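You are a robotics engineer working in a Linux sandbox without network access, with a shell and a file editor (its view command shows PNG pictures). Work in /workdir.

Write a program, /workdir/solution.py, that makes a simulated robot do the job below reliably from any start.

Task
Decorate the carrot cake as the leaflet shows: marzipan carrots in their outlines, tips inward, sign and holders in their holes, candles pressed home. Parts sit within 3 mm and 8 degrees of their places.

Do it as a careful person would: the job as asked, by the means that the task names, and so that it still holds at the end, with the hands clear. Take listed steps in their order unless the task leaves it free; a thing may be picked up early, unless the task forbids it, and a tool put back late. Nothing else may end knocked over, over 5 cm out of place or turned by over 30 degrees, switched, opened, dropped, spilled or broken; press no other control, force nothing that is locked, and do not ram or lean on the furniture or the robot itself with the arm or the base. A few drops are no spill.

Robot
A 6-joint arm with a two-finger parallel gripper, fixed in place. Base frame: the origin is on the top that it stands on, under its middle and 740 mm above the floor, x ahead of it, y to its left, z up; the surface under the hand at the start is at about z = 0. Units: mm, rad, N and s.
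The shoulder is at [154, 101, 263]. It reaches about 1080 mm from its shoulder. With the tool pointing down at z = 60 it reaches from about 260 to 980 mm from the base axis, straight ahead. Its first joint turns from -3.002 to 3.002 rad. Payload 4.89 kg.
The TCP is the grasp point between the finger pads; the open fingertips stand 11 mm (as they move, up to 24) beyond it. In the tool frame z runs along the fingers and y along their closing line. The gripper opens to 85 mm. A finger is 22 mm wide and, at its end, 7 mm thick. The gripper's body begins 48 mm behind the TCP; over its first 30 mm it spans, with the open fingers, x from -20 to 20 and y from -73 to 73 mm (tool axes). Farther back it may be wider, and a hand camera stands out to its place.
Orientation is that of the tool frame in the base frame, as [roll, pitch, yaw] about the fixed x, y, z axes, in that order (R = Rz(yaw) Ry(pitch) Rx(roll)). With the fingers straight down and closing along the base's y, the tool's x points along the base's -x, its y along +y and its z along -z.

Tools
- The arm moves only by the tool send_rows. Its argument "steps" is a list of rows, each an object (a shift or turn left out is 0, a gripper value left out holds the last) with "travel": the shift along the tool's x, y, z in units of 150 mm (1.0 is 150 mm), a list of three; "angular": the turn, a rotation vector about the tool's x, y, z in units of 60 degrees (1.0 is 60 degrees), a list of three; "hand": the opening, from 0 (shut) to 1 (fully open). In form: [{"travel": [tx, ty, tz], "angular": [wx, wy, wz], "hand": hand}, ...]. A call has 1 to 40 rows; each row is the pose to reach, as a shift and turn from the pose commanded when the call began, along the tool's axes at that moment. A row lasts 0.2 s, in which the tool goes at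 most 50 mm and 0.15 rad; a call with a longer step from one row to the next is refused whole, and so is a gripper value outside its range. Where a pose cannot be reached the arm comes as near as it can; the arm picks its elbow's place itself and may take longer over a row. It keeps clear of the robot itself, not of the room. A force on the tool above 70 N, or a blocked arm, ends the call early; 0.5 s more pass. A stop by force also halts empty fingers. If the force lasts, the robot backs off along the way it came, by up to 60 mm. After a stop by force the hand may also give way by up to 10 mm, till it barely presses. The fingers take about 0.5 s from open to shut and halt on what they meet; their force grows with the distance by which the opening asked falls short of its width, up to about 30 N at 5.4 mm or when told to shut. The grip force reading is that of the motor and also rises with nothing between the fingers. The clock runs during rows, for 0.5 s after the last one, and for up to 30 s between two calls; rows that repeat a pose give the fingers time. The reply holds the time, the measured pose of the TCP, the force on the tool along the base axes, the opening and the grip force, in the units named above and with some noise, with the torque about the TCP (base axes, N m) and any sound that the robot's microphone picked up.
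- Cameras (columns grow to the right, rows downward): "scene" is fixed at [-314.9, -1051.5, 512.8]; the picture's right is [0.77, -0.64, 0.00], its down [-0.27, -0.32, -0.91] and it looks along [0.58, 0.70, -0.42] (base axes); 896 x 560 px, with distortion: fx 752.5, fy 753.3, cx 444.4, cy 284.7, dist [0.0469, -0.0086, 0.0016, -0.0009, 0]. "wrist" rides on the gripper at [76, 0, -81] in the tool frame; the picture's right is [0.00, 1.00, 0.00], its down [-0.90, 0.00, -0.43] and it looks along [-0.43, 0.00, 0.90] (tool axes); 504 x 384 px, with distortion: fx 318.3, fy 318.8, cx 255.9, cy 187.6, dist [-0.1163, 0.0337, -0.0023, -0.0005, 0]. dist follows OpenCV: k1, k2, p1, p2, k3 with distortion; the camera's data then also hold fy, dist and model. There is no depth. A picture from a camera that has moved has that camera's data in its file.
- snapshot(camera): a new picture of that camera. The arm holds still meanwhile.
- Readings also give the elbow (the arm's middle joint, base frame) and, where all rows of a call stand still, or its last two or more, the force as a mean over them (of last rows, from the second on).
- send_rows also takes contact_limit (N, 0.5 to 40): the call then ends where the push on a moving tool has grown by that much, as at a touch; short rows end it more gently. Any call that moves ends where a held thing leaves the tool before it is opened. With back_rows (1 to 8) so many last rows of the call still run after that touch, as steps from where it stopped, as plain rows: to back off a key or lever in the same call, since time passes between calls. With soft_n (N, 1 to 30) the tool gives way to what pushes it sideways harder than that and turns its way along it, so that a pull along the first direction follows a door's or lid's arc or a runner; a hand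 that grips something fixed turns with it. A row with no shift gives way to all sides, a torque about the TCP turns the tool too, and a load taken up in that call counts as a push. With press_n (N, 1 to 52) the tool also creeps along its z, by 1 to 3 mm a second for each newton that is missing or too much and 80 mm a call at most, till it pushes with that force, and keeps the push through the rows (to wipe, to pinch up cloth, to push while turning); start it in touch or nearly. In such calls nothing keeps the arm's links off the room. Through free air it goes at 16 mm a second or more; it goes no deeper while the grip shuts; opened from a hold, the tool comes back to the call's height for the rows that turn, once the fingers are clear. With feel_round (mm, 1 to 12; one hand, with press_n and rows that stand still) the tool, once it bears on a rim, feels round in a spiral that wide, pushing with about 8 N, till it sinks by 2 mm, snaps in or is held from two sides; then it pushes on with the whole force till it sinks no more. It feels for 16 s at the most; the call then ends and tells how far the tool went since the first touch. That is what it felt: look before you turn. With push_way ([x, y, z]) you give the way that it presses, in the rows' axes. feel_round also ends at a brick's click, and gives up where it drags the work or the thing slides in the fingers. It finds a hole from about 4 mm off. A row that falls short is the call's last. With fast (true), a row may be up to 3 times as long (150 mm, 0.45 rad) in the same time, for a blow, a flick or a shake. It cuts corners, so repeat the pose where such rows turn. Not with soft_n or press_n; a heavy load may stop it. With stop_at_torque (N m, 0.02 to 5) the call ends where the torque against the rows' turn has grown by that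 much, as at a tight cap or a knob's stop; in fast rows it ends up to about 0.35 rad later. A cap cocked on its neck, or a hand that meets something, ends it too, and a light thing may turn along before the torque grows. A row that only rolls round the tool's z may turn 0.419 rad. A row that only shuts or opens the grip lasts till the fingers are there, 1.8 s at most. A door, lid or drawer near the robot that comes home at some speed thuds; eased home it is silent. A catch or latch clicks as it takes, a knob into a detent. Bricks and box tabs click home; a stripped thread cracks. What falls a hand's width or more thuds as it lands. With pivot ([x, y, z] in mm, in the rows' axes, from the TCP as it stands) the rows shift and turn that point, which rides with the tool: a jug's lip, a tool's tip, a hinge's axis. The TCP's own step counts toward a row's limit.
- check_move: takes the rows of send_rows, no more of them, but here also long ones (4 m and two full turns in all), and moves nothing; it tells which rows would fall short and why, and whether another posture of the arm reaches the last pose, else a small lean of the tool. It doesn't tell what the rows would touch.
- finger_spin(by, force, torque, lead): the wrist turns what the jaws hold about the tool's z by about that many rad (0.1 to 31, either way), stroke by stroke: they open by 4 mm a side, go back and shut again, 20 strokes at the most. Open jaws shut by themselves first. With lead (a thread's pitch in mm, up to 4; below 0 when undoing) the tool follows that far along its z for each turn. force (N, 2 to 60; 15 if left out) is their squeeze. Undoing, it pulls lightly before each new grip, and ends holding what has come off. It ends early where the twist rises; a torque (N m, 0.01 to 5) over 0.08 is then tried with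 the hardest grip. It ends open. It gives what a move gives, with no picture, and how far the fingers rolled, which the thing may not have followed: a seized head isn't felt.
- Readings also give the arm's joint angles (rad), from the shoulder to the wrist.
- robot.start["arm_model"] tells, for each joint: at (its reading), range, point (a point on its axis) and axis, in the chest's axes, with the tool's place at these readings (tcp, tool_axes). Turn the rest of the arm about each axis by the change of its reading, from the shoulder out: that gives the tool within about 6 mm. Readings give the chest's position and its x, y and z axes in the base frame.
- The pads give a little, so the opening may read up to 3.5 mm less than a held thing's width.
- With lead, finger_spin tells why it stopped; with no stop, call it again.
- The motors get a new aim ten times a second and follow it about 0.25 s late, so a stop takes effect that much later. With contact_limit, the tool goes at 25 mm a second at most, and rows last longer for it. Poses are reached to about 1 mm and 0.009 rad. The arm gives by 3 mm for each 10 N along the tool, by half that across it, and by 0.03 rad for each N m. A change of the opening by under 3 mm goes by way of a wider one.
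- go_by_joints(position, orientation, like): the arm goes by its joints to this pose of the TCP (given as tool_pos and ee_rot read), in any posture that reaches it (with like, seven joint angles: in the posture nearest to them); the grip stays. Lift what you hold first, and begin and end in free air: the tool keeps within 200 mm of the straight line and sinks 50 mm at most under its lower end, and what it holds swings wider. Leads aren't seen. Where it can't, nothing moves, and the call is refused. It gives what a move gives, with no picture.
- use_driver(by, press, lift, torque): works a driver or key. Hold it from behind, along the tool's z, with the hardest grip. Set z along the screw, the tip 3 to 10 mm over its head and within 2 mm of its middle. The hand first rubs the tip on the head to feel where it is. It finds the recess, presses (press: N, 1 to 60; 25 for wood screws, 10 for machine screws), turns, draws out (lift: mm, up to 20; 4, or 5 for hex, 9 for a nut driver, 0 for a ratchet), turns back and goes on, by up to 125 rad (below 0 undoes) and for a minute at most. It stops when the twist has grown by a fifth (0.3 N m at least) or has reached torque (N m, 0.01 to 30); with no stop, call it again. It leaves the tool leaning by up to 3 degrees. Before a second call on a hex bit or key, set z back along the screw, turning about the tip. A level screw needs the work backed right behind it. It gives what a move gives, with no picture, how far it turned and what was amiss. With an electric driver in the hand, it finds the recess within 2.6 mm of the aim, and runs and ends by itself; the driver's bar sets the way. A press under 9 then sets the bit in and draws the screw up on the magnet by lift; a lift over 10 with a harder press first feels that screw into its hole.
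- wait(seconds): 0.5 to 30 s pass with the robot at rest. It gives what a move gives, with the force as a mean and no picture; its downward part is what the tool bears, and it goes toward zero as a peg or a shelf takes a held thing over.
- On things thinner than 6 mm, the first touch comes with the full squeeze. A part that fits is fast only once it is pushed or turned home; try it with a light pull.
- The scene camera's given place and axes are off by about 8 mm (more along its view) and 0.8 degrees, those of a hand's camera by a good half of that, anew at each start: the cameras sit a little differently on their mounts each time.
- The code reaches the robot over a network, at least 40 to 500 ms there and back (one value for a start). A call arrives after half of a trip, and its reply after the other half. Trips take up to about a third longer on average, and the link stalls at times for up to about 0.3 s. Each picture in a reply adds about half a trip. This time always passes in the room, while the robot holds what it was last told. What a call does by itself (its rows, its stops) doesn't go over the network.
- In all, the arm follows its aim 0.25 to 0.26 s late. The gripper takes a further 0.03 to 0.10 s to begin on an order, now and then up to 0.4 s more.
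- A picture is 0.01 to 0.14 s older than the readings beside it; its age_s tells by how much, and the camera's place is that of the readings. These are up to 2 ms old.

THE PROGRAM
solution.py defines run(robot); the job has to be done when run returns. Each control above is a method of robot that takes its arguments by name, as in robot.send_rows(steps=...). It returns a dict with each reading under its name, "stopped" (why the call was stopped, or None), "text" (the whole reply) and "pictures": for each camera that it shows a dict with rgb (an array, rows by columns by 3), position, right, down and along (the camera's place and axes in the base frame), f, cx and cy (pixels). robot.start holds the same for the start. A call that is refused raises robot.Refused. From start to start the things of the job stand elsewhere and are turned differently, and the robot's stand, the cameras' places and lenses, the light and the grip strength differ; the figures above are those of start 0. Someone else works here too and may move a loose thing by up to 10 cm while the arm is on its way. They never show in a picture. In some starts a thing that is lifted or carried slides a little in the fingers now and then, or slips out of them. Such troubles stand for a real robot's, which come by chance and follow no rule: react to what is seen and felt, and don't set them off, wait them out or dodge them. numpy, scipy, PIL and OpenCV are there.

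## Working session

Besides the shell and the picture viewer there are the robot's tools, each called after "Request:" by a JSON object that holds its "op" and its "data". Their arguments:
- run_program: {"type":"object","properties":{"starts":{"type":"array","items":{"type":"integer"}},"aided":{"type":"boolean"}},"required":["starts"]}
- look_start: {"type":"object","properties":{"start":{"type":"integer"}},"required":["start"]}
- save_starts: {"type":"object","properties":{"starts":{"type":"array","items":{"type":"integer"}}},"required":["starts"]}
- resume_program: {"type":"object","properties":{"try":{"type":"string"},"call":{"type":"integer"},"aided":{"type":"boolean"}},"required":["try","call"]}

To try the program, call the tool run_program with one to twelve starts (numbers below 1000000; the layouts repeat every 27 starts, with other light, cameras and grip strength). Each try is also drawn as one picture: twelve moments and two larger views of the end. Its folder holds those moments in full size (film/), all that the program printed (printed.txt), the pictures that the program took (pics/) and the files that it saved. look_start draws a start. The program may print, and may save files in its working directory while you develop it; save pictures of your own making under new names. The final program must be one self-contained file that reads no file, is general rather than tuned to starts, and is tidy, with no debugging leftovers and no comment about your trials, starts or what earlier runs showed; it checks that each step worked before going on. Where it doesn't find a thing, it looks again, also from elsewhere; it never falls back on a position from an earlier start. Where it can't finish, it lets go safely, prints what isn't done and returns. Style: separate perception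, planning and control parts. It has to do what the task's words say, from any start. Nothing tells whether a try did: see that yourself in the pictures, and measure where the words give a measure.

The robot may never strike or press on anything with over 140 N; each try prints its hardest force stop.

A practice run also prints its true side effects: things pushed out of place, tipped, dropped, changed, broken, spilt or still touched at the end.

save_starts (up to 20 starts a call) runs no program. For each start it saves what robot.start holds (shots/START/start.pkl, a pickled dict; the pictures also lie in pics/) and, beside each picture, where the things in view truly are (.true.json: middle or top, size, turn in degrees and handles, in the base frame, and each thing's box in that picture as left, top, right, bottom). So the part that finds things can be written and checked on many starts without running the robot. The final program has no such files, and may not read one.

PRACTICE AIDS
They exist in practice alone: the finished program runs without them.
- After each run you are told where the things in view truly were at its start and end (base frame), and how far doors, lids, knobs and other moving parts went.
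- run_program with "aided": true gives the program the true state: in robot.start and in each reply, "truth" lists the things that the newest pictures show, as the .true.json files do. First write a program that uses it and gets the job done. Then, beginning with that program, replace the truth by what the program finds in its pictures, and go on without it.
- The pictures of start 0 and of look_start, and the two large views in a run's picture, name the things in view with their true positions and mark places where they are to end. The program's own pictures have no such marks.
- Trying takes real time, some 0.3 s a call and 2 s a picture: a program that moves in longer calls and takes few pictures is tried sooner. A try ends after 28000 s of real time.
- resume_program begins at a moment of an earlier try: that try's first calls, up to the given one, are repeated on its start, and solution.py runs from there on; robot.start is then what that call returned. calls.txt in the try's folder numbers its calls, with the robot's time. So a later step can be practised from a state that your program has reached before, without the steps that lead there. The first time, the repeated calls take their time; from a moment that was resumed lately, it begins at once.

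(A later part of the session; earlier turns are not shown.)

```bash
cd /workdir; wc -l src/* dev/*.py; ls runs | tail -20
```

```text
   166 src/00_head.py
    56 src/10_hand.py
    44 src/15_things.py
   124 src/16_kinds.py
    75 src/17_world.py
   204 src/20_view.py
   192 src/22_find.py
   158 src/24_parts.py
    75 src/30_plan_arm.py
   125 src/32_plan_path.py
   214 src/34_plan_grasp.py
    95 src/40_arm.py
   272 src/50_scout.py
   178 src/60_hands.py
    35 dev/ba0.py
    39 dev/ba1.py
    41 dev/base0.py
    45 dev/base1.py
     5 dev/build.py
    11 dev/crops.py
     7 dev/ed.py
    29 dev/ex1.py
    23 dev/ex2.py
    38 dev/ex3.py
    25 dev/ex4.py
    29 dev/ex5.py
    59 dev/fit_shape.py
    24 dev/lib.py
    14 dev/mont.py
    24 dev/probe.py
    71 dev/rec.py
    23 dev/rect0.py
    37 dev/survey.py
    25 dev/t.py
    12 dev/t_board.py
    13 dev/t_cal.py
    20 dev/t_dbg.py
    18 dev/t_dbg2.py
    12 dev/t_det.py
    17 dev/t_map.py
    37 dev/t_plan.py
    15 dev/t_seat.py
    27 dev/t_shape.py
    15 dev/t_surv.py
    23 dev/truth.py
  2791 total
008_start8
009_start0
010_start0
010_start1
010_start19
010_start8
011_start10
011_start11
011_start12
011_start13
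011_start14
011_start18
011_start2
011_start20
011_start3
011_start5
011_start6
011_start9
012_start12
012_start7
```

```bash
cd /workdir; cat src/50_scout* src/60_hands*
```

```text
class Pilot:
    """Brings the hand from one place to another."""

    def __init__(self, arm, paths):
        self.arm, self.paths, self.world = arm, paths, paths.world

    @property
    def hand(self):
        held = self.world.held
        return Hand(self.arm.opening) if held is None else Hand(self.arm.opening, carry(held.pose, held.kind.skin))

    def travel(self, goal, then=()):
        """Goes to a pose if there is a way, and one on through some more poses; tells whether it went."""
        rows = self.paths.route(self.arm.pose, goal, self.hand)
        if rows is None or not self.arm.allows(np.array([*rows, *then])):
            return False
        self.arm.follow(rows)
        return True


class Scout:
    """Takes the hand's camera round, and keeps what is known of the world up to date."""

    CALIBRATION_VIEWS = ((190, 5), (170, 35), (250, 35), (170, 35), (220, 35))
    SEARCH_ROUNDS = 3

    def __init__(self, pilot):
        self.pilot, self.arm, self.world = pilot, pilot.arm, pilot.world
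        self.mount, self.cast, self.first_view = CAMERA_MOUNT, None, None
        self.cells = grid(*(np.arange(low + 10, high, 20) for low, high in WORK_AREA.T), [0])
        self.looks = np.zeros(len(self.cells), int)

    def view(self):
        view = self.arm.snapshot(self.mount)
        view.cast = view.cast if self.cast is None else self.cast
        return view

    def look(self, target, distance, **manner):
        """A view of a point, or None if the arm can get to no place from which it shows."""
        hand = self.pilot.hand if self.world.held else Hand(FULL_OPENING)
        for farther in (1, 1.35):
            poses = self.pilot.paths.viewpoints(self.arm.pose, target, distance * farther, hand, self.mount, **manner)
            if any(self.pilot.travel(pose) for pose in islice(poses, 10)):
                if not self.world.held:
                    self.arm.open(FULL_OPENING)
                return self.view()
        return None

    def looks_at(self, target, distance, leans, earlier=(), **manner):
        """Views of a point from different sides."""
        views = []
        for lean in leans:
            views.append(self.look(target, distance, earlier=[*earlier, *views], lean=lean * DEG, **manner))
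            if views[-1] is None:
                raise Trouble("the camera cannot get there")
        return views

    # ---- The board, the cake and the camera's own place

    def get_bearings(self, first_overview):
        self._find_board(first_overview)
        for _ in range(3):
            views = self._calibrate(self._find_cake())
            if views:
                break
        else:
            raise Trouble("the cake's top does not show clearly")
        self.cast = colour_cast(views, self.world.board)
        for view in views:
            view.cast = self.cast
        self.world.board = fit_board(views, self.world)[0]
        homes = [(SIGN, [*SIGN_STAND, BOARD_TOP - SIGN_FOOT])]
        homes += [(CANDLE, [x, CANDLE_RACK_Y, BOARD_TOP - CANDLE_FOOT]) for x in RACK_HOLES_X]
        self.world.parts += [Part(kind, self.world.board @ shift(home)) for kind, home in homes]
        for view in views:
            self._notice(view)

    def _find_board(self, overview):
        views = [overview]
        for heading in np.array([0, -45, 45, -80, 80]) * DEG:
            self.world.board = find_board(views)
            if self.world.board is not None:
                view = self.look(carry(self.world.board, [-60, 0, 40]), 350, height=200, lean=10 * DEG)
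                if view is not None:
                    view.cast = self.cast = colour_cast([view], self.world.board)
                    self.world.board, count = fit_board([view], self.world)
                    if count > 30:
                        self.first_view = view
                        return
            self.world.board = None
            view = self.look(carry(turn(Z, heading), 500 * X), 440, height=290)
            views = views[1:] + [self.arm.overview() if view is None else view]
        raise Trouble("the board is nowhere to be seen")

    def _find_cake(self):
        """The cake's rough pose, by wide views over the board."""
        for place in ([-60, 0], [-60, 0], [-150, 150], [-150, -150], [20, 180], [20, -180]):
            target = carry(self.world.board, [*place, 40])
            view, self.first_view = self.first_view or self.look(target, 350, height=200), None
            if view is not None:
                cake, score = spot_cake(view, target, 280)
                if score > 0.1:
                    return cake
        raise Trouble("the cake is nowhere to be seen")

    def _calibrate(self, rough):
        """Measures the camera's mount and the cake's pose together; gives the views, or None if they disagree."""
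        self.world.cake, views, marks = rough, [], []
        for distance, lean in self.CALIBRATION_VIEWS:
            view = self.look(rough[:3, 3], distance, earlier=views, lean=lean * DEG, height=115, roll=75 * DEG)
            found = view and cake_alone(view, rough[:3, 3])
            if found:
                views.append(view)
                self.world.cake, marks = found[0], marks + found[1]
        if len(views) < 4:
            return None
        _, cake = calibrate(views, marks, self.world.cake)
        marks = cake_marks(views, cake, (), 3)
        mount, cake = calibrate(views, marks, cake)
        if min(support([some for some in marks if some.view is view], cake) for view in views) < 35:
            return None
        self.mount, self.world.cake = mount, cake
        return views

    def _covers(self, view):
        """Convex shapes that may hide the cake's top."""
        things = [(part.kind, part.pose) for part in self.world.seated()]
        things += [(held.kind, view.tool @ held.pose) for held in [self.world.held] if held]
        return [carry(pose, points) for kind, pose in things for _, points in kind.pieces]

    def _cake_in(self, views, guess, spread):
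        """The cake's pose near a guess, if the views bear one out."""
        move = guess @ inverse(self.world.cake)
        covers = [carry(move, points) for points in self._covers(views[-1])]
        cake, marks = fit_cake(views, Belief(guess, spread, guess), covers)
        return cake if support(marks, cake) > 16 * len(views) else None

    def cake_stayed(self, view):
        """Whether a view shows the cake where it was."""
        cake = self._cake_in([view], self.world.cake, [2, 2, 0.3, 0.003, 0.003, 0.03])
        return cake is not None and np.abs(carry(cake, RINGS) - carry(self.world.cake, RINGS)).max() < 1.0

    def track_cake(self):
        """Measures the cake's pose anew, wherever it is now, and gives the views that show it."""
        guess = self.world.cake
        for _ in range(4):
            views = self.looks_at(guess[:3, 3], 200, (20, 20), height=115)
            cake = self._cake_in(views, guess, [3, 3, 1, 0.01, 0.01, 0.03])
            if cake is None:
                cake = self._cake_in(views, spot_cake(views[-1], guess[:3, 3], 120)[0], [10, 10, 6, 0.1, 0.1, 0.1])
            if cake is not None:
                self.world.move_cake(cake)
                return views
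            guess = self._find_cake()
            self.world.move_cake(guess)
        raise Trouble("the cake's top does not show clearly")

    def inspect(self):
        """Looks at everything on the cake; what is not in its place counts as loose again."""
        views = self.track_cake()
        for part in self.world.seated():
            pose, score = fit_part(views, part.kind, Belief(part.pose, [2, 2, 2, 0.08, 0.08, 0.08]), self.world)
            self.report(part, pose, score)

    def report(self, part, pose, score):
        pass

    # ---- Loose things

    def _sought(self):
        return [kind for kind in LEAFLET_ORDER
                if sum(part.kind is kind and part.sure for part in self.world.parts) < len(kind.seats)]

    def _notice(self, view, least_score=0.56):
        """Adds the loose things that a view shows, and marks off the ground that it shows."""
        for kind in self._sought():
            for pose, score in spot_parts([view], kind, self.world):
                if score > least_score and all(gap(pose[:3, 3], part.position) > 18 for part in self.world.parts):
                    self.world.parts.append(Part(kind, pose, sure=False))
        points = carry(self.world.board, self.cells + 16 * Z)
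        shown = view.read(cv2.erode(view.clear, np.ones((21, 21)), borderValue=0), view.project(points)) > 0.9
        shown &= (np.linalg.norm(view.eye - points, axis=1) < 440) & (angle_between(view.eye - points, Z) < 48 * DEG)
        self.looks += shown & self.world.in_sight(view.eye, points)

    def search(self, kind, count):
        """Looks over the table, least seen parts first, until so many loose things of a kind are known."""
        points = carry(self.world.board, self.cells + 16 * Z)
        walls = [solid.moved(self.world.cake) for solid in CAKE_SOLIDS[1:2]] + ROBOT_STAND[1:2]
        self.looks[clearance(walls, points[:, None], 1) < 0] = self.SEARCH_ROUNDS
        likely = np.exp(-np.linalg.norm((self.cells - [-40, 0, 0]) / [200, 330, 1], axis=1) ** 2)
        apart = np.linalg.norm(self.cells[:, None] - self.cells, axis=-1)
        while len(self.world.loose(kind)) < count and self.looks.min() < self.SEARCH_ROUNDS:
            done = self.looks.min()
            worth = np.exp(-(apart / 130) ** 2) @ (likely * (self.looks == done))
            cell = np.argmax(worth * (self.looks == done))
            view = self.look(points[cell], 320 - 40 * done, height=125, lean=(8 + 12 * done) * DEG)
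            if view is not None:
                self._notice(view, 0.56 - 0.08 * done)
            self.looks[(apart[cell] < 65) & (self.looks == done)] += 1

    def expect(self, kind, pose):
        """Takes note that a thing has come down about here."""
        part = Part(kind, pose, sure=False)
        self.world.parts.append(part)
        self.looks[:] = 0
        return part

    def examine(self, part):
        """Measures a loose thing and its neighbours from close by; gives the views, or None if it is gone."""
        tall = part.position[2] - self.world.ground(part.position) > 15
        views = self.looks_at(part.position, 190, (40, 40) if tall and part.kind is not HOLDER else (20, 20), height=55)
        middle = part.position.copy()
        for kind in {part.kind, CARROT, HOLDER}:
            fits = [fit_part(views, kind, Belief(known.pose, [3, 3, 2, 0.1, 0.1, 0.1]), self.world)
                    for known in self.world.near(kind, middle, 15) if known.sure and known.seat is None]
            fits = [settled(views, kind, *fit, self.world) for fit in fits]
            if kind is not part.kind or not fits or fits[0][1] < 0.6 or kind in (CARROT, HOLDER):
                fits += spot_parts(views, kind, self.world, middle, 110 if kind is part.kind else 65)
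            self._merge(kind, fits, part)
        return views if part in self.world.parts else None

    def _merge(self, kind, fits, examined):
        """Brings the known things of a kind into line with fresh fits."""
        confirmed = []
        for pose, score in sorted(fits, key=lambda fit: -fit[1]):
            if score > 0.48 and all(gap(pose[:3, 3], other.position) > 12 for other in confirmed):
                known = [part for part in self.world.near(kind, pose[:3, 3], 25) if part not in confirmed]
                if not known:
                    known = [Part(kind, pose, sure=False)]
                    self.world.parts += known
                if known[0].seat is None:
                    known[0].pose = upright_frame(kind, pose)
                    known[0].sure |= known[0] is examined
                confirmed.append(known[0])
        if examined.kind is kind and examined not in confirmed:
            self.world.parts.remove(examined)
            self.looks *= not examined.sure

    def find(self, kind):
        """A loose thing of a kind, freshly measured, and the views of it."""
        for _ in range(12):
            self.search(kind, 1)
            if not self.world.loose(kind):
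                break
            part = min(self.world.loose(kind), key=lambda part: (part.failures, gap(part.position, self.arm.pose[:3, 3])))
            part.failures += 1
            views = self.examine(part)
            if views:
                part.failures -= 1
                return part, views
        raise Missing(f"no further {kind.name} is to be seen")

    def confirm(self, part, views):
        """Refines a thing's pose by a view from where the hand is, and makes sure that it is still there."""
        view = self.view()
        pose, score = fit_part([*views, view], part.kind, Belief(part.pose, [1, 1, 1, 0.05, 0.05, 0.05]),
                               self.world, (1.5, 1))
        fits = agreement([view], part.kind, pose, self.world)
        if len(fits) > 20 and fits.mean() < 0.3:
            raise Trouble(f"the {part.kind.name} is no longer where it was")
        pose = settled([*views, view], part.kind, pose, score, self.world)[0]
        part.pose = nearest_spin(part.kind, pose, part.pose)

    def in_hand(self, view):
        """The pose in the tool's frame of the held thing, as a view shows it."""
        held = self.world.held
        belief = Belief(view.tool @ held.pose, [2.5, 0.3, 2.5, 0.04, 0.1, 0.04], view.tool)
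        pose, score = fit_part([view], held.kind, belief)
        self.report(held, inverse(view.tool) @ pose, score)
        return held.pose


class Hands:
    """Takes things, and puts them on the cake or down on open ground."""

    PROBES = np.array([[0, 0], [0, 0], [1.6, 0], [-1.6, 0], [0, 1.6], [0, -1.6], [3.2, 0], [-3.2, 0]])

    def __init__(self, scout, grasps):
        self.scout, self.grasps = scout, grasps
        self.pilot, self.arm, self.world = scout.pilot, scout.arm, scout.world
        self.grip = None

    def take(self, part, pick, views):
        """Lifts a thing; tells False, without having moved, if the arm cannot go that way."""
        arm, pad = self.arm, fingertip(pick.grip.width) * Z
        tool, far = backed(part.pose @ pick.grasp, [0, Grasps.STAND_OFF])
        arm.open(min(pick.opening, arm.order))
        if not self.pilot.travel(far, then=[tool]):
            return False
        arm.open(pick.opening)
        self.scout.confirm(part, views)
        tool, near, far = backed(part.pose @ pick.grasp, [0, 12, Grasps.STAND_OFF])
        arm.glide(far)
        if not (self._reach(near, pad, 5.0) and self._reach(tool, pad, 2.0) and self._pinch(pick.grip)):
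            arm.open(pick.opening)
            arm.glide(far)
            raise Trouble(f"the fingers did not get hold of the {part.kind.name}")
        lifted = shift(self.grasps.way_out(part)) @ arm.pose
        self.world.parts.remove(part)
        self.world.held, self.grip = Part(part.kind, inverse(pick.grasp), failures=part.failures), pick.grip
        arm.glide(lifted, 4.0)
        arm.glide(backed(lifted, [50])[0])
        return True

    def _reach(self, goal, point, stride):
        """Feels the way to a pose, and tells whether nothing was in the way."""
        if self.arm.feel(carry(goal, point) - carry(self.arm.pose, point), 4.0, stride):
            return gap(carry(goal, point), carry(self.arm.pose, point)) < 1.0
        self.arm.settle(goal, point)
        return True

    def _pinch(self, grip):
        self.arm.shut()
        return self.arm.holding and (grip.rough or -4 < self.arm.opening - grip.width < 2)

    def _hover(self, goals):
        """Brings the held thing over one of the goals, and gives that."""
        held = self.world.held
        for put in islice(self.grasps.puts(held, self.arm.opening, goals, self.arm.pose), 12):
            tool = put.pose @ inverse(held.pose)
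            over = shift(self.grasps.way_in(held.kind, put.pose, put.seat)) @ tool
            if self.pilot.travel(over, then=backed(tool, [0, Grasps.STAND_OFF])):
                self.arm.glide(over)
                return put
        raise Trouble(f"the hand cannot bring the {held.kind.name} there")

    def _let_go(self):
        self.arm.open(min(self.arm.opening + 1 + Grasps.LET_GO, FULL_OPENING))
        self.world.held = None

    def _back_off(self):
        self.arm.glide(backed(self.arm.pose, [25])[0], 5.0)
        self.arm.glide(backed(self.arm.pose, [Grasps.STAND_OFF - 25])[0])

    def _lower(self, put, probe):
        """Lowers the held thing into its seat, and tells whether it got there; if not, it lifts it again."""
        arm, held, up = self.arm, self.world.held, put.pose[:3, 2]
        foot = carry(held.pose, held.kind.skin[:, 2].min() * Z)
        beside = unit(np.cross(up, arm.pose[:3, 1]))
        tool = shift(probe[0] * beside + probe[1] * np.cross(up, beside)) @ put.pose @ inverse(held.pose)
        rise, over = max(held.kind.depth - put.drop, 0) + 5, arm.pose
        arm.glide(shift(rise * up) @ tool, 5.0)
        arm.settle(shift(rise * up) @ tool, foot)
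        arm.heard = ""
        arm.feel(-(rise + (2 if held.kind.depth and not put.drop else 0.3)) * up, 3.0)
        if not arm.holding:
            raise Trouble(f"the {held.kind.name} has left the fingers")
        short = (carry(arm.pose, foot) - carry(tool, foot)) @ up
        if held.kind is CANDLE and "snap" not in arm.heard and short < 5:
            arm.feel(-4 * up, 8.0)
        if "snap" in arm.heard or (short < 3 and held.kind is not CANDLE):
            return True
        arm.glide(shift((rise - short) * up) @ arm.pose, 4.0)
        arm.glide(over)
        return False

    def seat(self):
        """Puts the held thing into a free place on the cake."""
        held, tracked = self.world.held, False
        for probe in self.PROBES:
            put = self._hover(self.grasps.seats(held.kind))
            view = self.scout.view()
            held.pose = self.scout.in_hand(view)
            if not tracked and not self.scout.cake_stayed(view):
                self.scout.track_cake()
                tracked = True
            elif self._lower(put, probe):
                self._let_go()
                self.world.parts.append(Part(held.kind, put.pose @ shift(-put.drop * Z), put.seat, failures=held.failures))
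                self._back_off()
                return
        raise Trouble(f"the {held.kind.name} does not go into its place")

    def set_down(self):
        """Puts the held thing down on open ground."""
        held = self.world.held
        put = self._hover(self.grasps.benches(held.kind, self.arm.pose[:3, 3] * [1, 1, 0]))
        self.arm.feel((put.pose @ inverse(held.pose) - self.arm.pose)[:3, 3], 2.0, 1.5)
        self._let_go()
        self.scout.expect(held.kind, put.pose).failures = held.failures
        self._back_off()

    def recover(self):
        """Leaves the hand empty after a mishap."""
        if self.world.held and self.arm.holding:
            self.set_down()
        elif self.world.held:
            lost = self.arm.pose @ self.world.held.pose
            lost[2, 3] = self.world.ground(lost[:3, 3]) + 8
            self.scout.expect(self.world.held.kind, lost)
            self.world.held = None


# ======================================================================================
# The job
# ======================================================================================


class Job:
    """Fills the places on the cake, sort by sort."""

    def __init__(self, robot):
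        self.world = World()
        paths = Paths(Kinematics(robot.start), self.world)
        self.grasps = Grasps(paths)
        self.scout = Scout(Pilot(Arm(robot), paths))
        self.hands = Hands(self.scout, self.grasps)
        self.overview = View(robot.start["pictures"]["scene"])

    def _take(self, part, views, grips, goals):
        return any(self.hands.take(part, pick, views)
                   for grip in grips for pick in islice(self.grasps.picks(part, grip, goals), 8))

    def _advance(self, kind):
        """Seats one thing of a kind, or lays one so that it can be seated next."""
        part, views = self.scout.find(kind)
        part.failures += 1
        if self._take(part, views, kind.grips, self.grasps.seats(kind)):
            self.hands.seat()
            self.scout.inspect()
        elif self._take(part, views, [*kind.grips, *rough_grips(part)], self.grasps.benches(kind, part.position, part)):
            self.world.held.failures -= 1
            self.hands.set_down()

    def work(self):
        self.scout.get_bearings(self.overview)
        for kind in (CARROT, HOLDER):
            self.scout.search(kind, len(kind.seats))
        turns = Counter()
        while kind := next((kind for kind in LEAFLET_ORDER if self.world.wanted(kind)), None):
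            turns[kind] += 1
            if turns[kind] > 8 + 3 * len(kind.seats):
                raise Trouble(f"too many tries with the {kind.name}")
            try:
                self._advance(kind)
            except Trouble as trouble:
                print(f"Trying again: {trouble}.")
                self.hands.recover()


def run(robot):
    job = Job(robot)
    try:
        job.work()
        print("The cake is decorated.")
    except (Trouble, Missing) as trouble:
        left = ", ".join(f"{job.world.wanted(kind)} {kind.name}(s)" for kind in LEAFLET_ORDER if job.world.wanted(kind))
        print(f"Stopped: {trouble}. Not on the cake: {left}.")
```

```bash
cd /workdir; cat src/00_head.py src/10_hand.py src/15_things.py src/16_kinds.py src/17_world.py
```

```text
"""Decorates the carrot cake in the leaflet's order: carrots, holders, sign, candles.

The file has five parts: geometry, the shapes of things, perception, planning and control, and ends
with the job itself. Lengths are in mm, angles in rad, and a pose is a 4 x 4 matrix.
"""
from collections import Counter
from dataclasses import dataclass, field
from functools import cached_property, lru_cache
from itertools import islice, product

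import cv2
import numpy as np
from scipy import ndimage
from scipy.spatial import KDTree
from scipy.spatial.transform import Rotation

# ======================================================================================
# Geometry
# ======================================================================================

X, Y, Z = np.eye(3)
DEG = np.pi / 180


def unit(v):
    v = np.asarray(v, float)
    return v / np.maximum(np.linalg.norm(v, axis=-1, keepdims=True), 1e-9)


def dot(a, b):
    return np.sum(a * b, axis=-1)


def pose_of(rotation, position):
    """Pose(s) from rotation matrices and positions, which broadcast."""
    rotation, position = np.asarray(rotation, float), np.asarray(position, float)
    pose = np.zeros(np.broadcast_shapes(rotation.shape[:-2], position.shape[:-1]) + (4, 4))
    pose[..., :3, :3], pose[..., :3, 3], pose[..., 3, 3] = rotation, position, 1
    return pose


def shift(vector):
    return pose_of(np.eye(3), vector)


def turn(axis, angle=1.0):
    """Turn(s) about an axis through the origin; without an angle, the axis is a rotation vector."""
    vector = np.asarray(angle, float)[..., None] * np.asarray(axis, float)
    matrix = Rotation.from_rotvec(vector.reshape(-1, 3)).as_matrix()
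    return pose_of(matrix.reshape(vector.shape + (3,)), np.zeros(3))


def inverse(pose):
    rotation = np.swapaxes(pose[..., :3, :3], -1, -2)
    return pose_of(rotation, -(rotation @ pose[..., :3, 3:])[..., 0])


def carry(pose, points):
    """Points of a frame, given in the frame in which its pose is given."""
    points = np.asarray(points, float)
    if points.ndim == 1:
        return pose[..., :3, :3] @ points + pose[..., :3, 3]
    return points @ np.swapaxes(pose[..., :3, :3], -1, -2) + pose[..., None, :3, 3]


def nudged(pose, step):
    """The pose, shifted by step[:3] and turned by step[3:], both in its own axes."""
    return pose @ shift(step[:3]) @ turn(step[3:6])


def rotation_vector(pose):
    return Rotation.from_matrix(pose[..., :3, :3]).as_rotvec()


def angle_between(a, b):
    return np.arccos(np.clip(dot(unit(a), unit(b)), -1, 1))


def gap(a, b):
    return float(np.linalg.norm(np.asarray(a) - b))


def straight(start, goal, stride):
    """Poses from after the start to the goal, at most `stride` mm and 0.1 rad apart."""
    move = inverse(start) @ goal
    count = int(max(np.linalg.norm(move[:3, 3]) / stride, np.linalg.norm(rotation_vector(move)) / 0.1)) + 1
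    shares = np.arange(1, count + 1)[:, None] / count
    return start @ shift(shares * move[:3, 3]) @ turn(shares * rotation_vector(move))


def frame_along(z_axis, position):
    """A pose with the given z axis and a level y axis."""
    z_axis = unit(z_axis)
    y_axis = unit(np.cross(Z, z_axis)) if abs(z_axis[2]) < 0.9999 else Y
    return pose_of(np.stack([np.cross(y_axis, z_axis), y_axis, z_axis], axis=1), position)


def grid(*axes):
    return np.array(list(product(*axes)), float)


def corners(low, high):
    return grid(*zip(low, high))


def circle(radius, height=0.0, count=24):
    angle = np.arange(count) * 2 * np.pi / count
    return np.stack([radius * np.cos(angle), radius * np.sin(angle), np.full(count, height)], axis=1)


def lathe(*stations):
    """Points on circles round z, one for each (radius, height)."""
    return np.concatenate([circle(radius, height) for radius, height in stations])


def beads(start, end, radius, count):
    """A row of spheres (x, y, z, radius)."""
    return np.c_[np.linspace(start, end, count), np.full(count, float(radius))]


@dataclass
class Solid:
    """A box (three half sizes), or a cylinder round z (two); a tube has its wall's middle at `ring`."""

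    pose: np.ndarray
    half: np.ndarray
    ring: float = 0.0

    @classmethod
    def box(cls, frame, low, high):
        return cls(frame @ shift(np.add(low, high) / 2), np.subtract(high, low) / 2)

    @classmethod
    def cylinder(cls, frame, radius, low, high, ring=0.0):
        return cls(frame @ shift([0, 0, (low + high) / 2]), np.array([radius, (high - low) / 2]), ring)

    def moved(self, frame):
        return Solid(frame @ self.pose, self.half, self.ring)

    def points(self):
        """A few points all over the surface."""
        if len(self.half) == 3:
            return carry(self.pose, grid(*[(-1, 0, 1)] * 3) * self.half)
        return carry(self.pose, np.concatenate([circle(self.half[0], end * self.half[1], 8) for end in (-1, 0, 1)]))

    def distance(self, points):
        """Signed distance of points from the surface."""
        local = self.pose[:3, :3].T @ points.reshape(-1, 3).T - (self.pose[:3, 3] @ self.pose[:3, :3])[:, None]
        if len(self.half) == 2:
            local = np.stack([np.sqrt(local[0] ** 2 + local[1] ** 2) - self.ring, local[2]])
        over = np.abs(local) - self.half[:, None]
        outside = np.sqrt(np.sum(np.maximum(over, 0) ** 2, axis=0))
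        return (outside + np.minimum(over.max(axis=0), 0)).reshape(points.shape[:-1])


def clearance(solids, clouds, most, radii=0.0):
    """How far each cloud of points (or of spheres) keeps from all solids, cut off at `most`."""
    flat = clouds.reshape(-1, *clouds.shape[-2:])
    middles = (flat[:, 0] + flat[:, -1] + flat[:, flat.shape[1] // 2]) / 3
    reach = np.max(np.linalg.norm(flat - middles[:, None], axis=-1) + radii, axis=-1)
    least = np.full(len(flat), float(most))
    for solid in solids:
        near = solid.distance(middles) - reach < least
        if near.any():
            least[near] = np.minimum(least[near], (solid.distance(flat[near]) - radii).min(axis=-1))
    return least.reshape(clouds.shape[:-2])

# ======================================================================================
# Shapes: the robot
# ======================================================================================

FULL_OPENING = 85.0
PAD_HALF_WIDTH = 11.0
PAD_LENGTH = 37.5
CAMERA_MOUNT = shift([76.9, 0, -82.9]) @ turn(Y, -25.5 * DEG) @ turn(Z, 90 * DEG)
TOOL_DOWN = turn(Y, np.pi)
ROBOT_STAND = [Solid.box(np.eye(4), [-120, -220, 60], [160, 120, 100]),
               Solid.cylinder(np.eye(4), 125, 0, 60),
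               Solid.cylinder(shift([60, 0, 0]), 76, 100, 330),
               Solid.cylinder(shift([-75, -180, 0]), 30, 100, 1200)]


def fingertip(opening):
    """How far the fingertips stand beyond the TCP."""
    return 23.9 - 57 + np.sqrt(57 ** 2 - (opening / 2 - 6.5) ** 2)


def both_fingers(points):
    return np.concatenate([points, points * np.r_[1, -1, np.ones(points.shape[1] - 2)]])


def finger_boxes(opening):
    """Pad, finger and knuckle on the tool's +y side, as (low, high) corners."""
    inner, tip = opening / 2, fingertip(opening)
    return [([-PAD_HALF_WIDTH, inner, tip - PAD_LENGTH], [PAD_HALF_WIDTH, inner + 7, tip]),
            ([-PAD_HALF_WIDTH, inner + 7, tip - PAD_LENGTH], [PAD_HALF_WIDTH, inner + 13.5, tip - 6]),
            ([-15, inner, tip - 58], [15, inner + 31, tip - PAD_LENGTH])]


@lru_cache(maxsize=None)
def finger_points(opening):
    """Points on the surface of both fingers; the tips' eight corners come first."""
    inner, tip = opening / 2, fingertip(opening)
    across, edges = np.linspace(-PAD_HALF_WIDTH, PAD_HALF_WIDTH, 7), [-PAD_HALF_WIDTH, PAD_HALF_WIDTH]
    levels = tip - np.array([6, 11, 17, 23, 30, 37])
    rest = np.concatenate([grid(across[1:-1], [inner, inner + 7], [tip]),
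                           grid(across[::2], [inner + 13.5], levels),
                           grid(edges, [inner, inner + 7], levels)])
    return np.concatenate([both_fingers(grid(edges, [inner, inner + 7], [tip])), both_fingers(rest)])


@lru_cache(maxsize=None)
def hand_spheres(opening):
    """Spheres that cover the hand behind its fingers, camera included."""
    inner, tip = opening / 2, fingertip(opening)
    knuckle, elbow = [inner + 24, tip - 48], [55 + 0.08 * opening, -67 - 0.22 * opening]
    side = [beads([x, inner + 8, tip - 45], [x, *knuckle], 9, 3) for x in (-8, 8)]
    side += [beads([x, *knuckle], [x, *elbow], 10, 5) for x in (-8, 8)]
    side += [beads([0, 12, -66], [0, 24, -84], 23, 2), beads([0, inner + 8, tip - 58], [0, 14, -75], 17, 2),
             beads([-42, 8, -91], [-42, 8, -108], 17, 2), beads([79, 7, -98], [58, 0, -113], 20, 2)]
    return np.concatenate([both_fingers(np.concatenate(side)), beads([0, 0, -118], [0, 0, -178], 42, 3)])



# ======================================================================================
# Shapes: the board and the cake
# ======================================================================================

# The board's frame lies on the table under its middle, x toward the leaflet and y toward the paper.
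BOARD_HALF = np.array([150.0, 235.0])
BOARD_TOP = 10.0
PAPER = np.array([[-131.0, 135.0], [49.0, 225.0]])
RACK_HOLES_X = (-105, -50, 5, 60)
CANDLE_RACK_Y = -210
SIGN_STAND = np.array([97.0, 180.0])
WORK_AREA = np.array([[-330.0, -420.0], [175.0, 370.0]])
CLUTTER_HEIGHT = 105.0


def furniture(board):
    """The board, its racks, the leaflet and the room behind it."""
    leaflet = board @ shift([163, 0, 0]) @ turn(Y, 27 * DEG)
    return [Solid.box(board, [*-BOARD_HALF, -20], [*BOARD_HALF, BOARD_TOP]),
            Solid.box(board, [-121, -165, 0], [76, -135, 31]),
            Solid.box(board, [-121, -225, 0], [76, -195, 22]),
            Solid.box(board, [82, 145, 0], [112, 215, 26]),
            Solid.box(leaflet, [0, -212, 0], [30, 212, 300]),
            Solid.box(board, [355, -1500, 0], [600, 1500, 1500]),
            Solid.box(board, [135, -1500, 620], [600, 1500, 1500])]


# The cake's frame lies on its axis, level with the middle of its rings, x toward the sign's holes.
RING_LEVEL = 68.8
RING_RADIUS = 6.5
ICING_LEVEL = -2.0
OUTLINE_LEVEL = -0.3
HOLDER_HOLES = np.array([[38.18, 38.18, 0], [38.18, -38.18, 0], [-38.18, -38.18, 0], [-38.18, 38.18, 0]])
SIGN_HOLES = np.array([[64.0, 18, 0], [64.0, -18, 0]])
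RINGS = np.concatenate([HOLDER_HOLES, SIGN_HOLES])
OUTLINE_HEADINGS = (90 * DEG, 180 * DEG, 270 * DEG)
OUTLINE = np.array([[18, 0], [20, 5], [52, 11.2], [70, 10.5], [70, -10.5], [52, -11.2], [20, -5]])
CAKE_SOLIDS = [Solid.cylinder(np.eye(4), 105, -RING_LEVEL, -54),
               Solid.cylinder(np.eye(4), 82, -RING_LEVEL, ICING_LEVEL),
               Solid.cylinder(np.eye(4), 4.5, ICING_LEVEL, 4.5, ring=77.5),
               *(Solid.cylinder(shift(ring), RING_RADIUS, ICING_LEVEL, 1) for ring in RINGS)]
TABLE = Solid.box(np.eye(4), [-2000, -2000, -100], [2000, 2000, 0])


# ======================================================================================
# Shapes: the decorations, each in a frame whose z is up when it sits on the cake
# ======================================================================================


@dataclass(eq=False)
class Grip:
    """A way to pinch a thing: along a frame's y axis, touching it on a stretch of that frame's z axis."""

    frame: np.ndarray
    length: float
    width: float
    spins: dict             # the turns about that stretch (degrees) that will do, with their costs
    rough: bool = False     # whether the thing may turn as the fingers shut, or be held above its middle


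@dataclass(eq=False)
class Kind:
    """A sort of decoration."""

    name: str
    colour: str             # the colour by which it is spotted
    pieces: list            # its convex pieces, as (colour, points on the surface)
    solids: list            # what the hand keeps clear of
    middles: list           # where its origin may be, seen from the middle of its patch of colour
    rests: list             # turns in which it can lie on a level surface
    leans: list             # turns in which it may lie against something
    grips: list             # ways to pinch it, best first
    seats: list             # its places in the cake's frame
    depth: float            # how far it goes into its seat
    drops: dict             # heights above its seat at which it may be let go, with their costs
    falls: list             # turns, with their costs, from which it falls into a handy rest
    round: bool = False     # whether it is alike all round its z axis

    @cached_property
    def points(self):
        return np.concatenate([points for _, points in self.pieces])

    @cached_property
    def skin(self):
        return np.concatenate([solid.points() for solid in self.solids])

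    def height(self, rotation):
        """How high its origin is above a surface on which it lies so turned."""
        return -(self.points @ rotation[..., 2, :3, None])[..., 0].min(axis=-1)


def carrot_section(x, radius):
    """A slice of the carrot, which is flattened underneath."""
    y, z, _ = circle(radius).T
    return np.c_[np.full(len(y), x), y, np.maximum(0.93 * z + 0.8 * radius, 0) - 6.5]


def carrot_leaf(side):
    root, end = np.array([8.5, 1.2 * side, -0.3]), np.array([15.5, 4.35 * side, 0.4])
    return carry(frame_along(end - root, root), lathe((1.6, 0), (1.6, gap(root, end))))


ANY_SPIN = dict.fromkeys(range(0, 360, 15), 0.0)
FLAT_SPIN = {0: 0.0, 180: 0.0}
SKEW_SPIN = {spin + half: abs(spin) / 15 for spin in (-24, -16, -8, 0, 8, 16, 24) for half in (0, 180)}

CARROT_MIDDLE = -5.0
CARROT = Kind(
    "carrot", "orange",
    pieces=[("orange", np.concatenate([carrot_section(*station) for station in
                                       ((-26.7, 1.5), (-24.6, 2.8), (4.2, 8.15), (8.2, 5.8), (9.3, 3))])),
            *(("green", carrot_leaf(side)) for side in (-1, 0, 1))],
    solids=[Solid.box(np.eye(4), [-10, -8, -6.5], [17, 8, 6.5]), Solid.box(np.eye(4), [-27, -5, -6.5], [-10, 5, 2])],
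    middles=[[0, 0, 0], [4, 0, 0]],
    rests=[np.eye(4), turn(X, np.pi) @ turn(Y, 16 * DEG)],
    leans=[turn(X, angle * DEG) for angle in (-115, -60, 60, 115)],
    grips=[Grip(shift([2, 0, 0]) @ turn(Y, 90 * DEG), 10, 16,
                {spin + half: abs(spin) / 30 for spin in (-45, -30, -15, 0, 15, 30, 45) for half in (0, 180)}),
           Grip(shift([2, 0, 0]) @ turn(Y, 90 * DEG), 10, 13.5, {90: 0.0, 270: 0.0})],
    seats=[turn(Z, heading) @ shift([44 - CARROT_MIDDLE, 0, ICING_LEVEL + 6.5]) for heading in OUTLINE_HEADINGS],
    depth=0, drops={0: 0.0, 1.5: 1.0},
    falls=[(turn(X, angle * DEG), abs(angle) / 20) for angle in (-50, -35, -20, 0, 20, 35, 50)]
    + [(turn(Y, angle * DEG), abs(angle) / 15) for angle in (-70, -60, -45, -25, 25, 45, 60, 70)])

HOLDER_TIP = -26.0
HOLDER = Kind(
    "holder", "white",
    pieces=[("white", lathe((8, 7), (8, -3.4), (6.6, -6))), ("white", lathe((2, -6), (2, -21.4), (0.7, HOLDER_TIP)))],
    solids=[Solid.cylinder(np.eye(4), 8, -6, 7), Solid.cylinder(np.eye(4), 2, HOLDER_TIP, -6)],
    middles=[[0, 0, 0]],
    rests=[turn(Y, 90 * DEG), turn(Y, np.pi), np.eye(4)],
    leans=[turn(Y, 65 * DEG), turn(Y, 115 * DEG)],
    grips=[Grip(shift([0, 0, 1.5]), 11, 16, ANY_SPIN), Grip(shift([0, 0, -17]), 9, 4, ANY_SPIN),
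           Grip(shift([0, 0, -9.5]) @ turn(Y, 90 * DEG) @ turn(Z, 90 * DEG), 3, 33, SKEW_SPIN)],
    seats=[shift(hole + 7.2 * Z) for hole in HOLDER_HOLES],
    depth=20, drops={0: 0.0, 3: 0.2, 6: 0.6},
    falls=[(turn(Y, angle * DEG), abs(angle - 90) / 30) for angle in (60, 75, 90, 105)], round=True)

SIGN_FOOT = -58.0
SIGN = Kind(
    "sign", "pink",
    pieces=[("pink", corners([-2, -35, -18], [2, 35, 18]))],
    solids=[Solid.box(np.eye(4), [-2, -35, -18], [2, 35, 18]), Solid.box(np.eye(4), [-2, -20, SIGN_FOOT], [2, 20, -18])],
    middles=grid([0], [-26, -13, 0, 13, 26], [-10, 0, 10]),
    rests=[turn(Y, 90 * DEG), turn(Y, -90 * DEG)],
    leans=[],
    grips=[Grip(shift([0, 0, 5]) @ turn(Z, 90 * DEG), 22, 4, FLAT_SPIN), Grip(np.eye(4), 16, 70, FLAT_SPIN)],
    seats=[shift(SIGN_HOLES.mean(axis=0) + 33.2 * Z)],
    depth=26, drops={0: 0.0, 5: 0.5},
    falls=[(turn(Y, angle * DEG), 0.0) for angle in (-90, 90)])

CANDLE_FOOT = -31.0
CANDLE_IN_HOLDER = shift([0, 0, -2 - CANDLE_FOOT])
CANDLE = Kind(
    "candle", "blue",
    pieces=[("stripes", lathe((4, CANDLE_FOOT), (4, 27), (1.8, 31)))],
    solids=[Solid.cylinder(np.eye(4), 4, CANDLE_FOOT, 31), Solid.cylinder(np.eye(4), 0.6, 31, 37)],
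    middles=grid([0], [0], np.arange(-28, 29, 7)),
    rests=[turn(Y, 90 * DEG), np.eye(4)],
    leans=[turn(Y, 75 * DEG), turn(Y, 105 * DEG)],
    grips=[Grip(shift([0, 0, height]), length, 8, ANY_SPIN) for height, length in ((14, 22), (0, 10), (-20, 10))],
    seats=[seat @ CANDLE_IN_HOLDER for seat in HOLDER.seats],
    depth=9, drops={0: 0.0},
    falls=[(turn(Y, angle * DEG), abs(angle - 90) / 15) for angle in (75, 90, 105)], round=True)

LEAFLET_ORDER = (CARROT, HOLDER, SIGN, CANDLE)


@dataclass(eq=False)
class Part:
    """A thing to put on the cake. Its seat is the place on the cake in which it was seen to sit."""

    kind: Kind
    pose: np.ndarray
    seat: int = None
    sure: bool = True
    failures: int = 0

    @property
    def position(self):
        return self.pose[:3, 3]


@dataclass
class World:
    """What is known of the things on the table; the pose of the held one is in the tool's frame."""

    board: np.ndarray = None
    cake: np.ndarray = None
    parts: list = field(default_factory=list)
    held: Part = None

    def loose(self, kind):
        return [part for part in self.parts if part.kind is kind and part.seat is None]

    def seated(self, kind=None):
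        return [part for part in self.parts if kind in (None, part.kind) and part.seat is not None]

    def wanted(self, kind):
        """How many of a kind the cake still lacks."""
        return len(kind.seats) - len(self.seated(kind))

    def move_cake(self, pose):
        for part in self.seated():
            part.pose = pose @ inverse(self.cake) @ part.pose
        self.cake = pose

    def seat(self, kind, number):
        """The pose of a place on the cake; that of a candle goes by its holder."""
        for holder in self.seated(HOLDER):
            if kind is CANDLE and holder.seat == number:
                return holder.pose @ CANDLE_IN_HOLDER
        return self.cake @ kind.seats[number]

    def fixtures(self):
        board = [] if self.board is None else furniture(self.board)
        cake = [] if self.cake is None else [solid.moved(self.cake) for solid in CAKE_SOLIDS]
        return [TABLE, *board, *cake]

    def solids(self, *without):
        parts = [part for part in self.parts if part not in without]
        return self.fixtures() + [solid.moved(part.pose) for part in parts for solid in part.kind.solids]

    def near(self, kind, point, reach):
        """The known parts of a kind within reach of a point, nearest first."""
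        parts = [part for part in self.parts if part.kind is kind and gap(part.position, point) < reach]
        return sorted(parts, key=lambda part: gap(part.position, point))

    def in_sight(self, eyes, points, without=(), skip=2.0, margin=-0.3):
        """Whether the lines from points toward eyes are free, but for their first `skip` mm."""
        steps = skip + np.linspace(0, 11.5, 18)[:, None] ** 2
        lines = points[..., None, :] + unit(eyes - points)[..., None, :] * steps
        unsure = [part for part in self.parts if not part.sure]
        return clearance(self.solids(*without, *unsure)[1:] + ROBOT_STAND, lines, margin + 1) > margin

    def ground(self, points):
        """The height of the table, board, racks or cake under or over points."""
        levels = np.arange(0, 90.0)
        columns = points[..., None, :] * [1, 1, 0] + levels[:, None] * Z
        inside = [solid.distance(columns) < 0.5 for solid in self.fixtures()]
        return np.max(levels * np.any(inside, axis=0), axis=-1)
```

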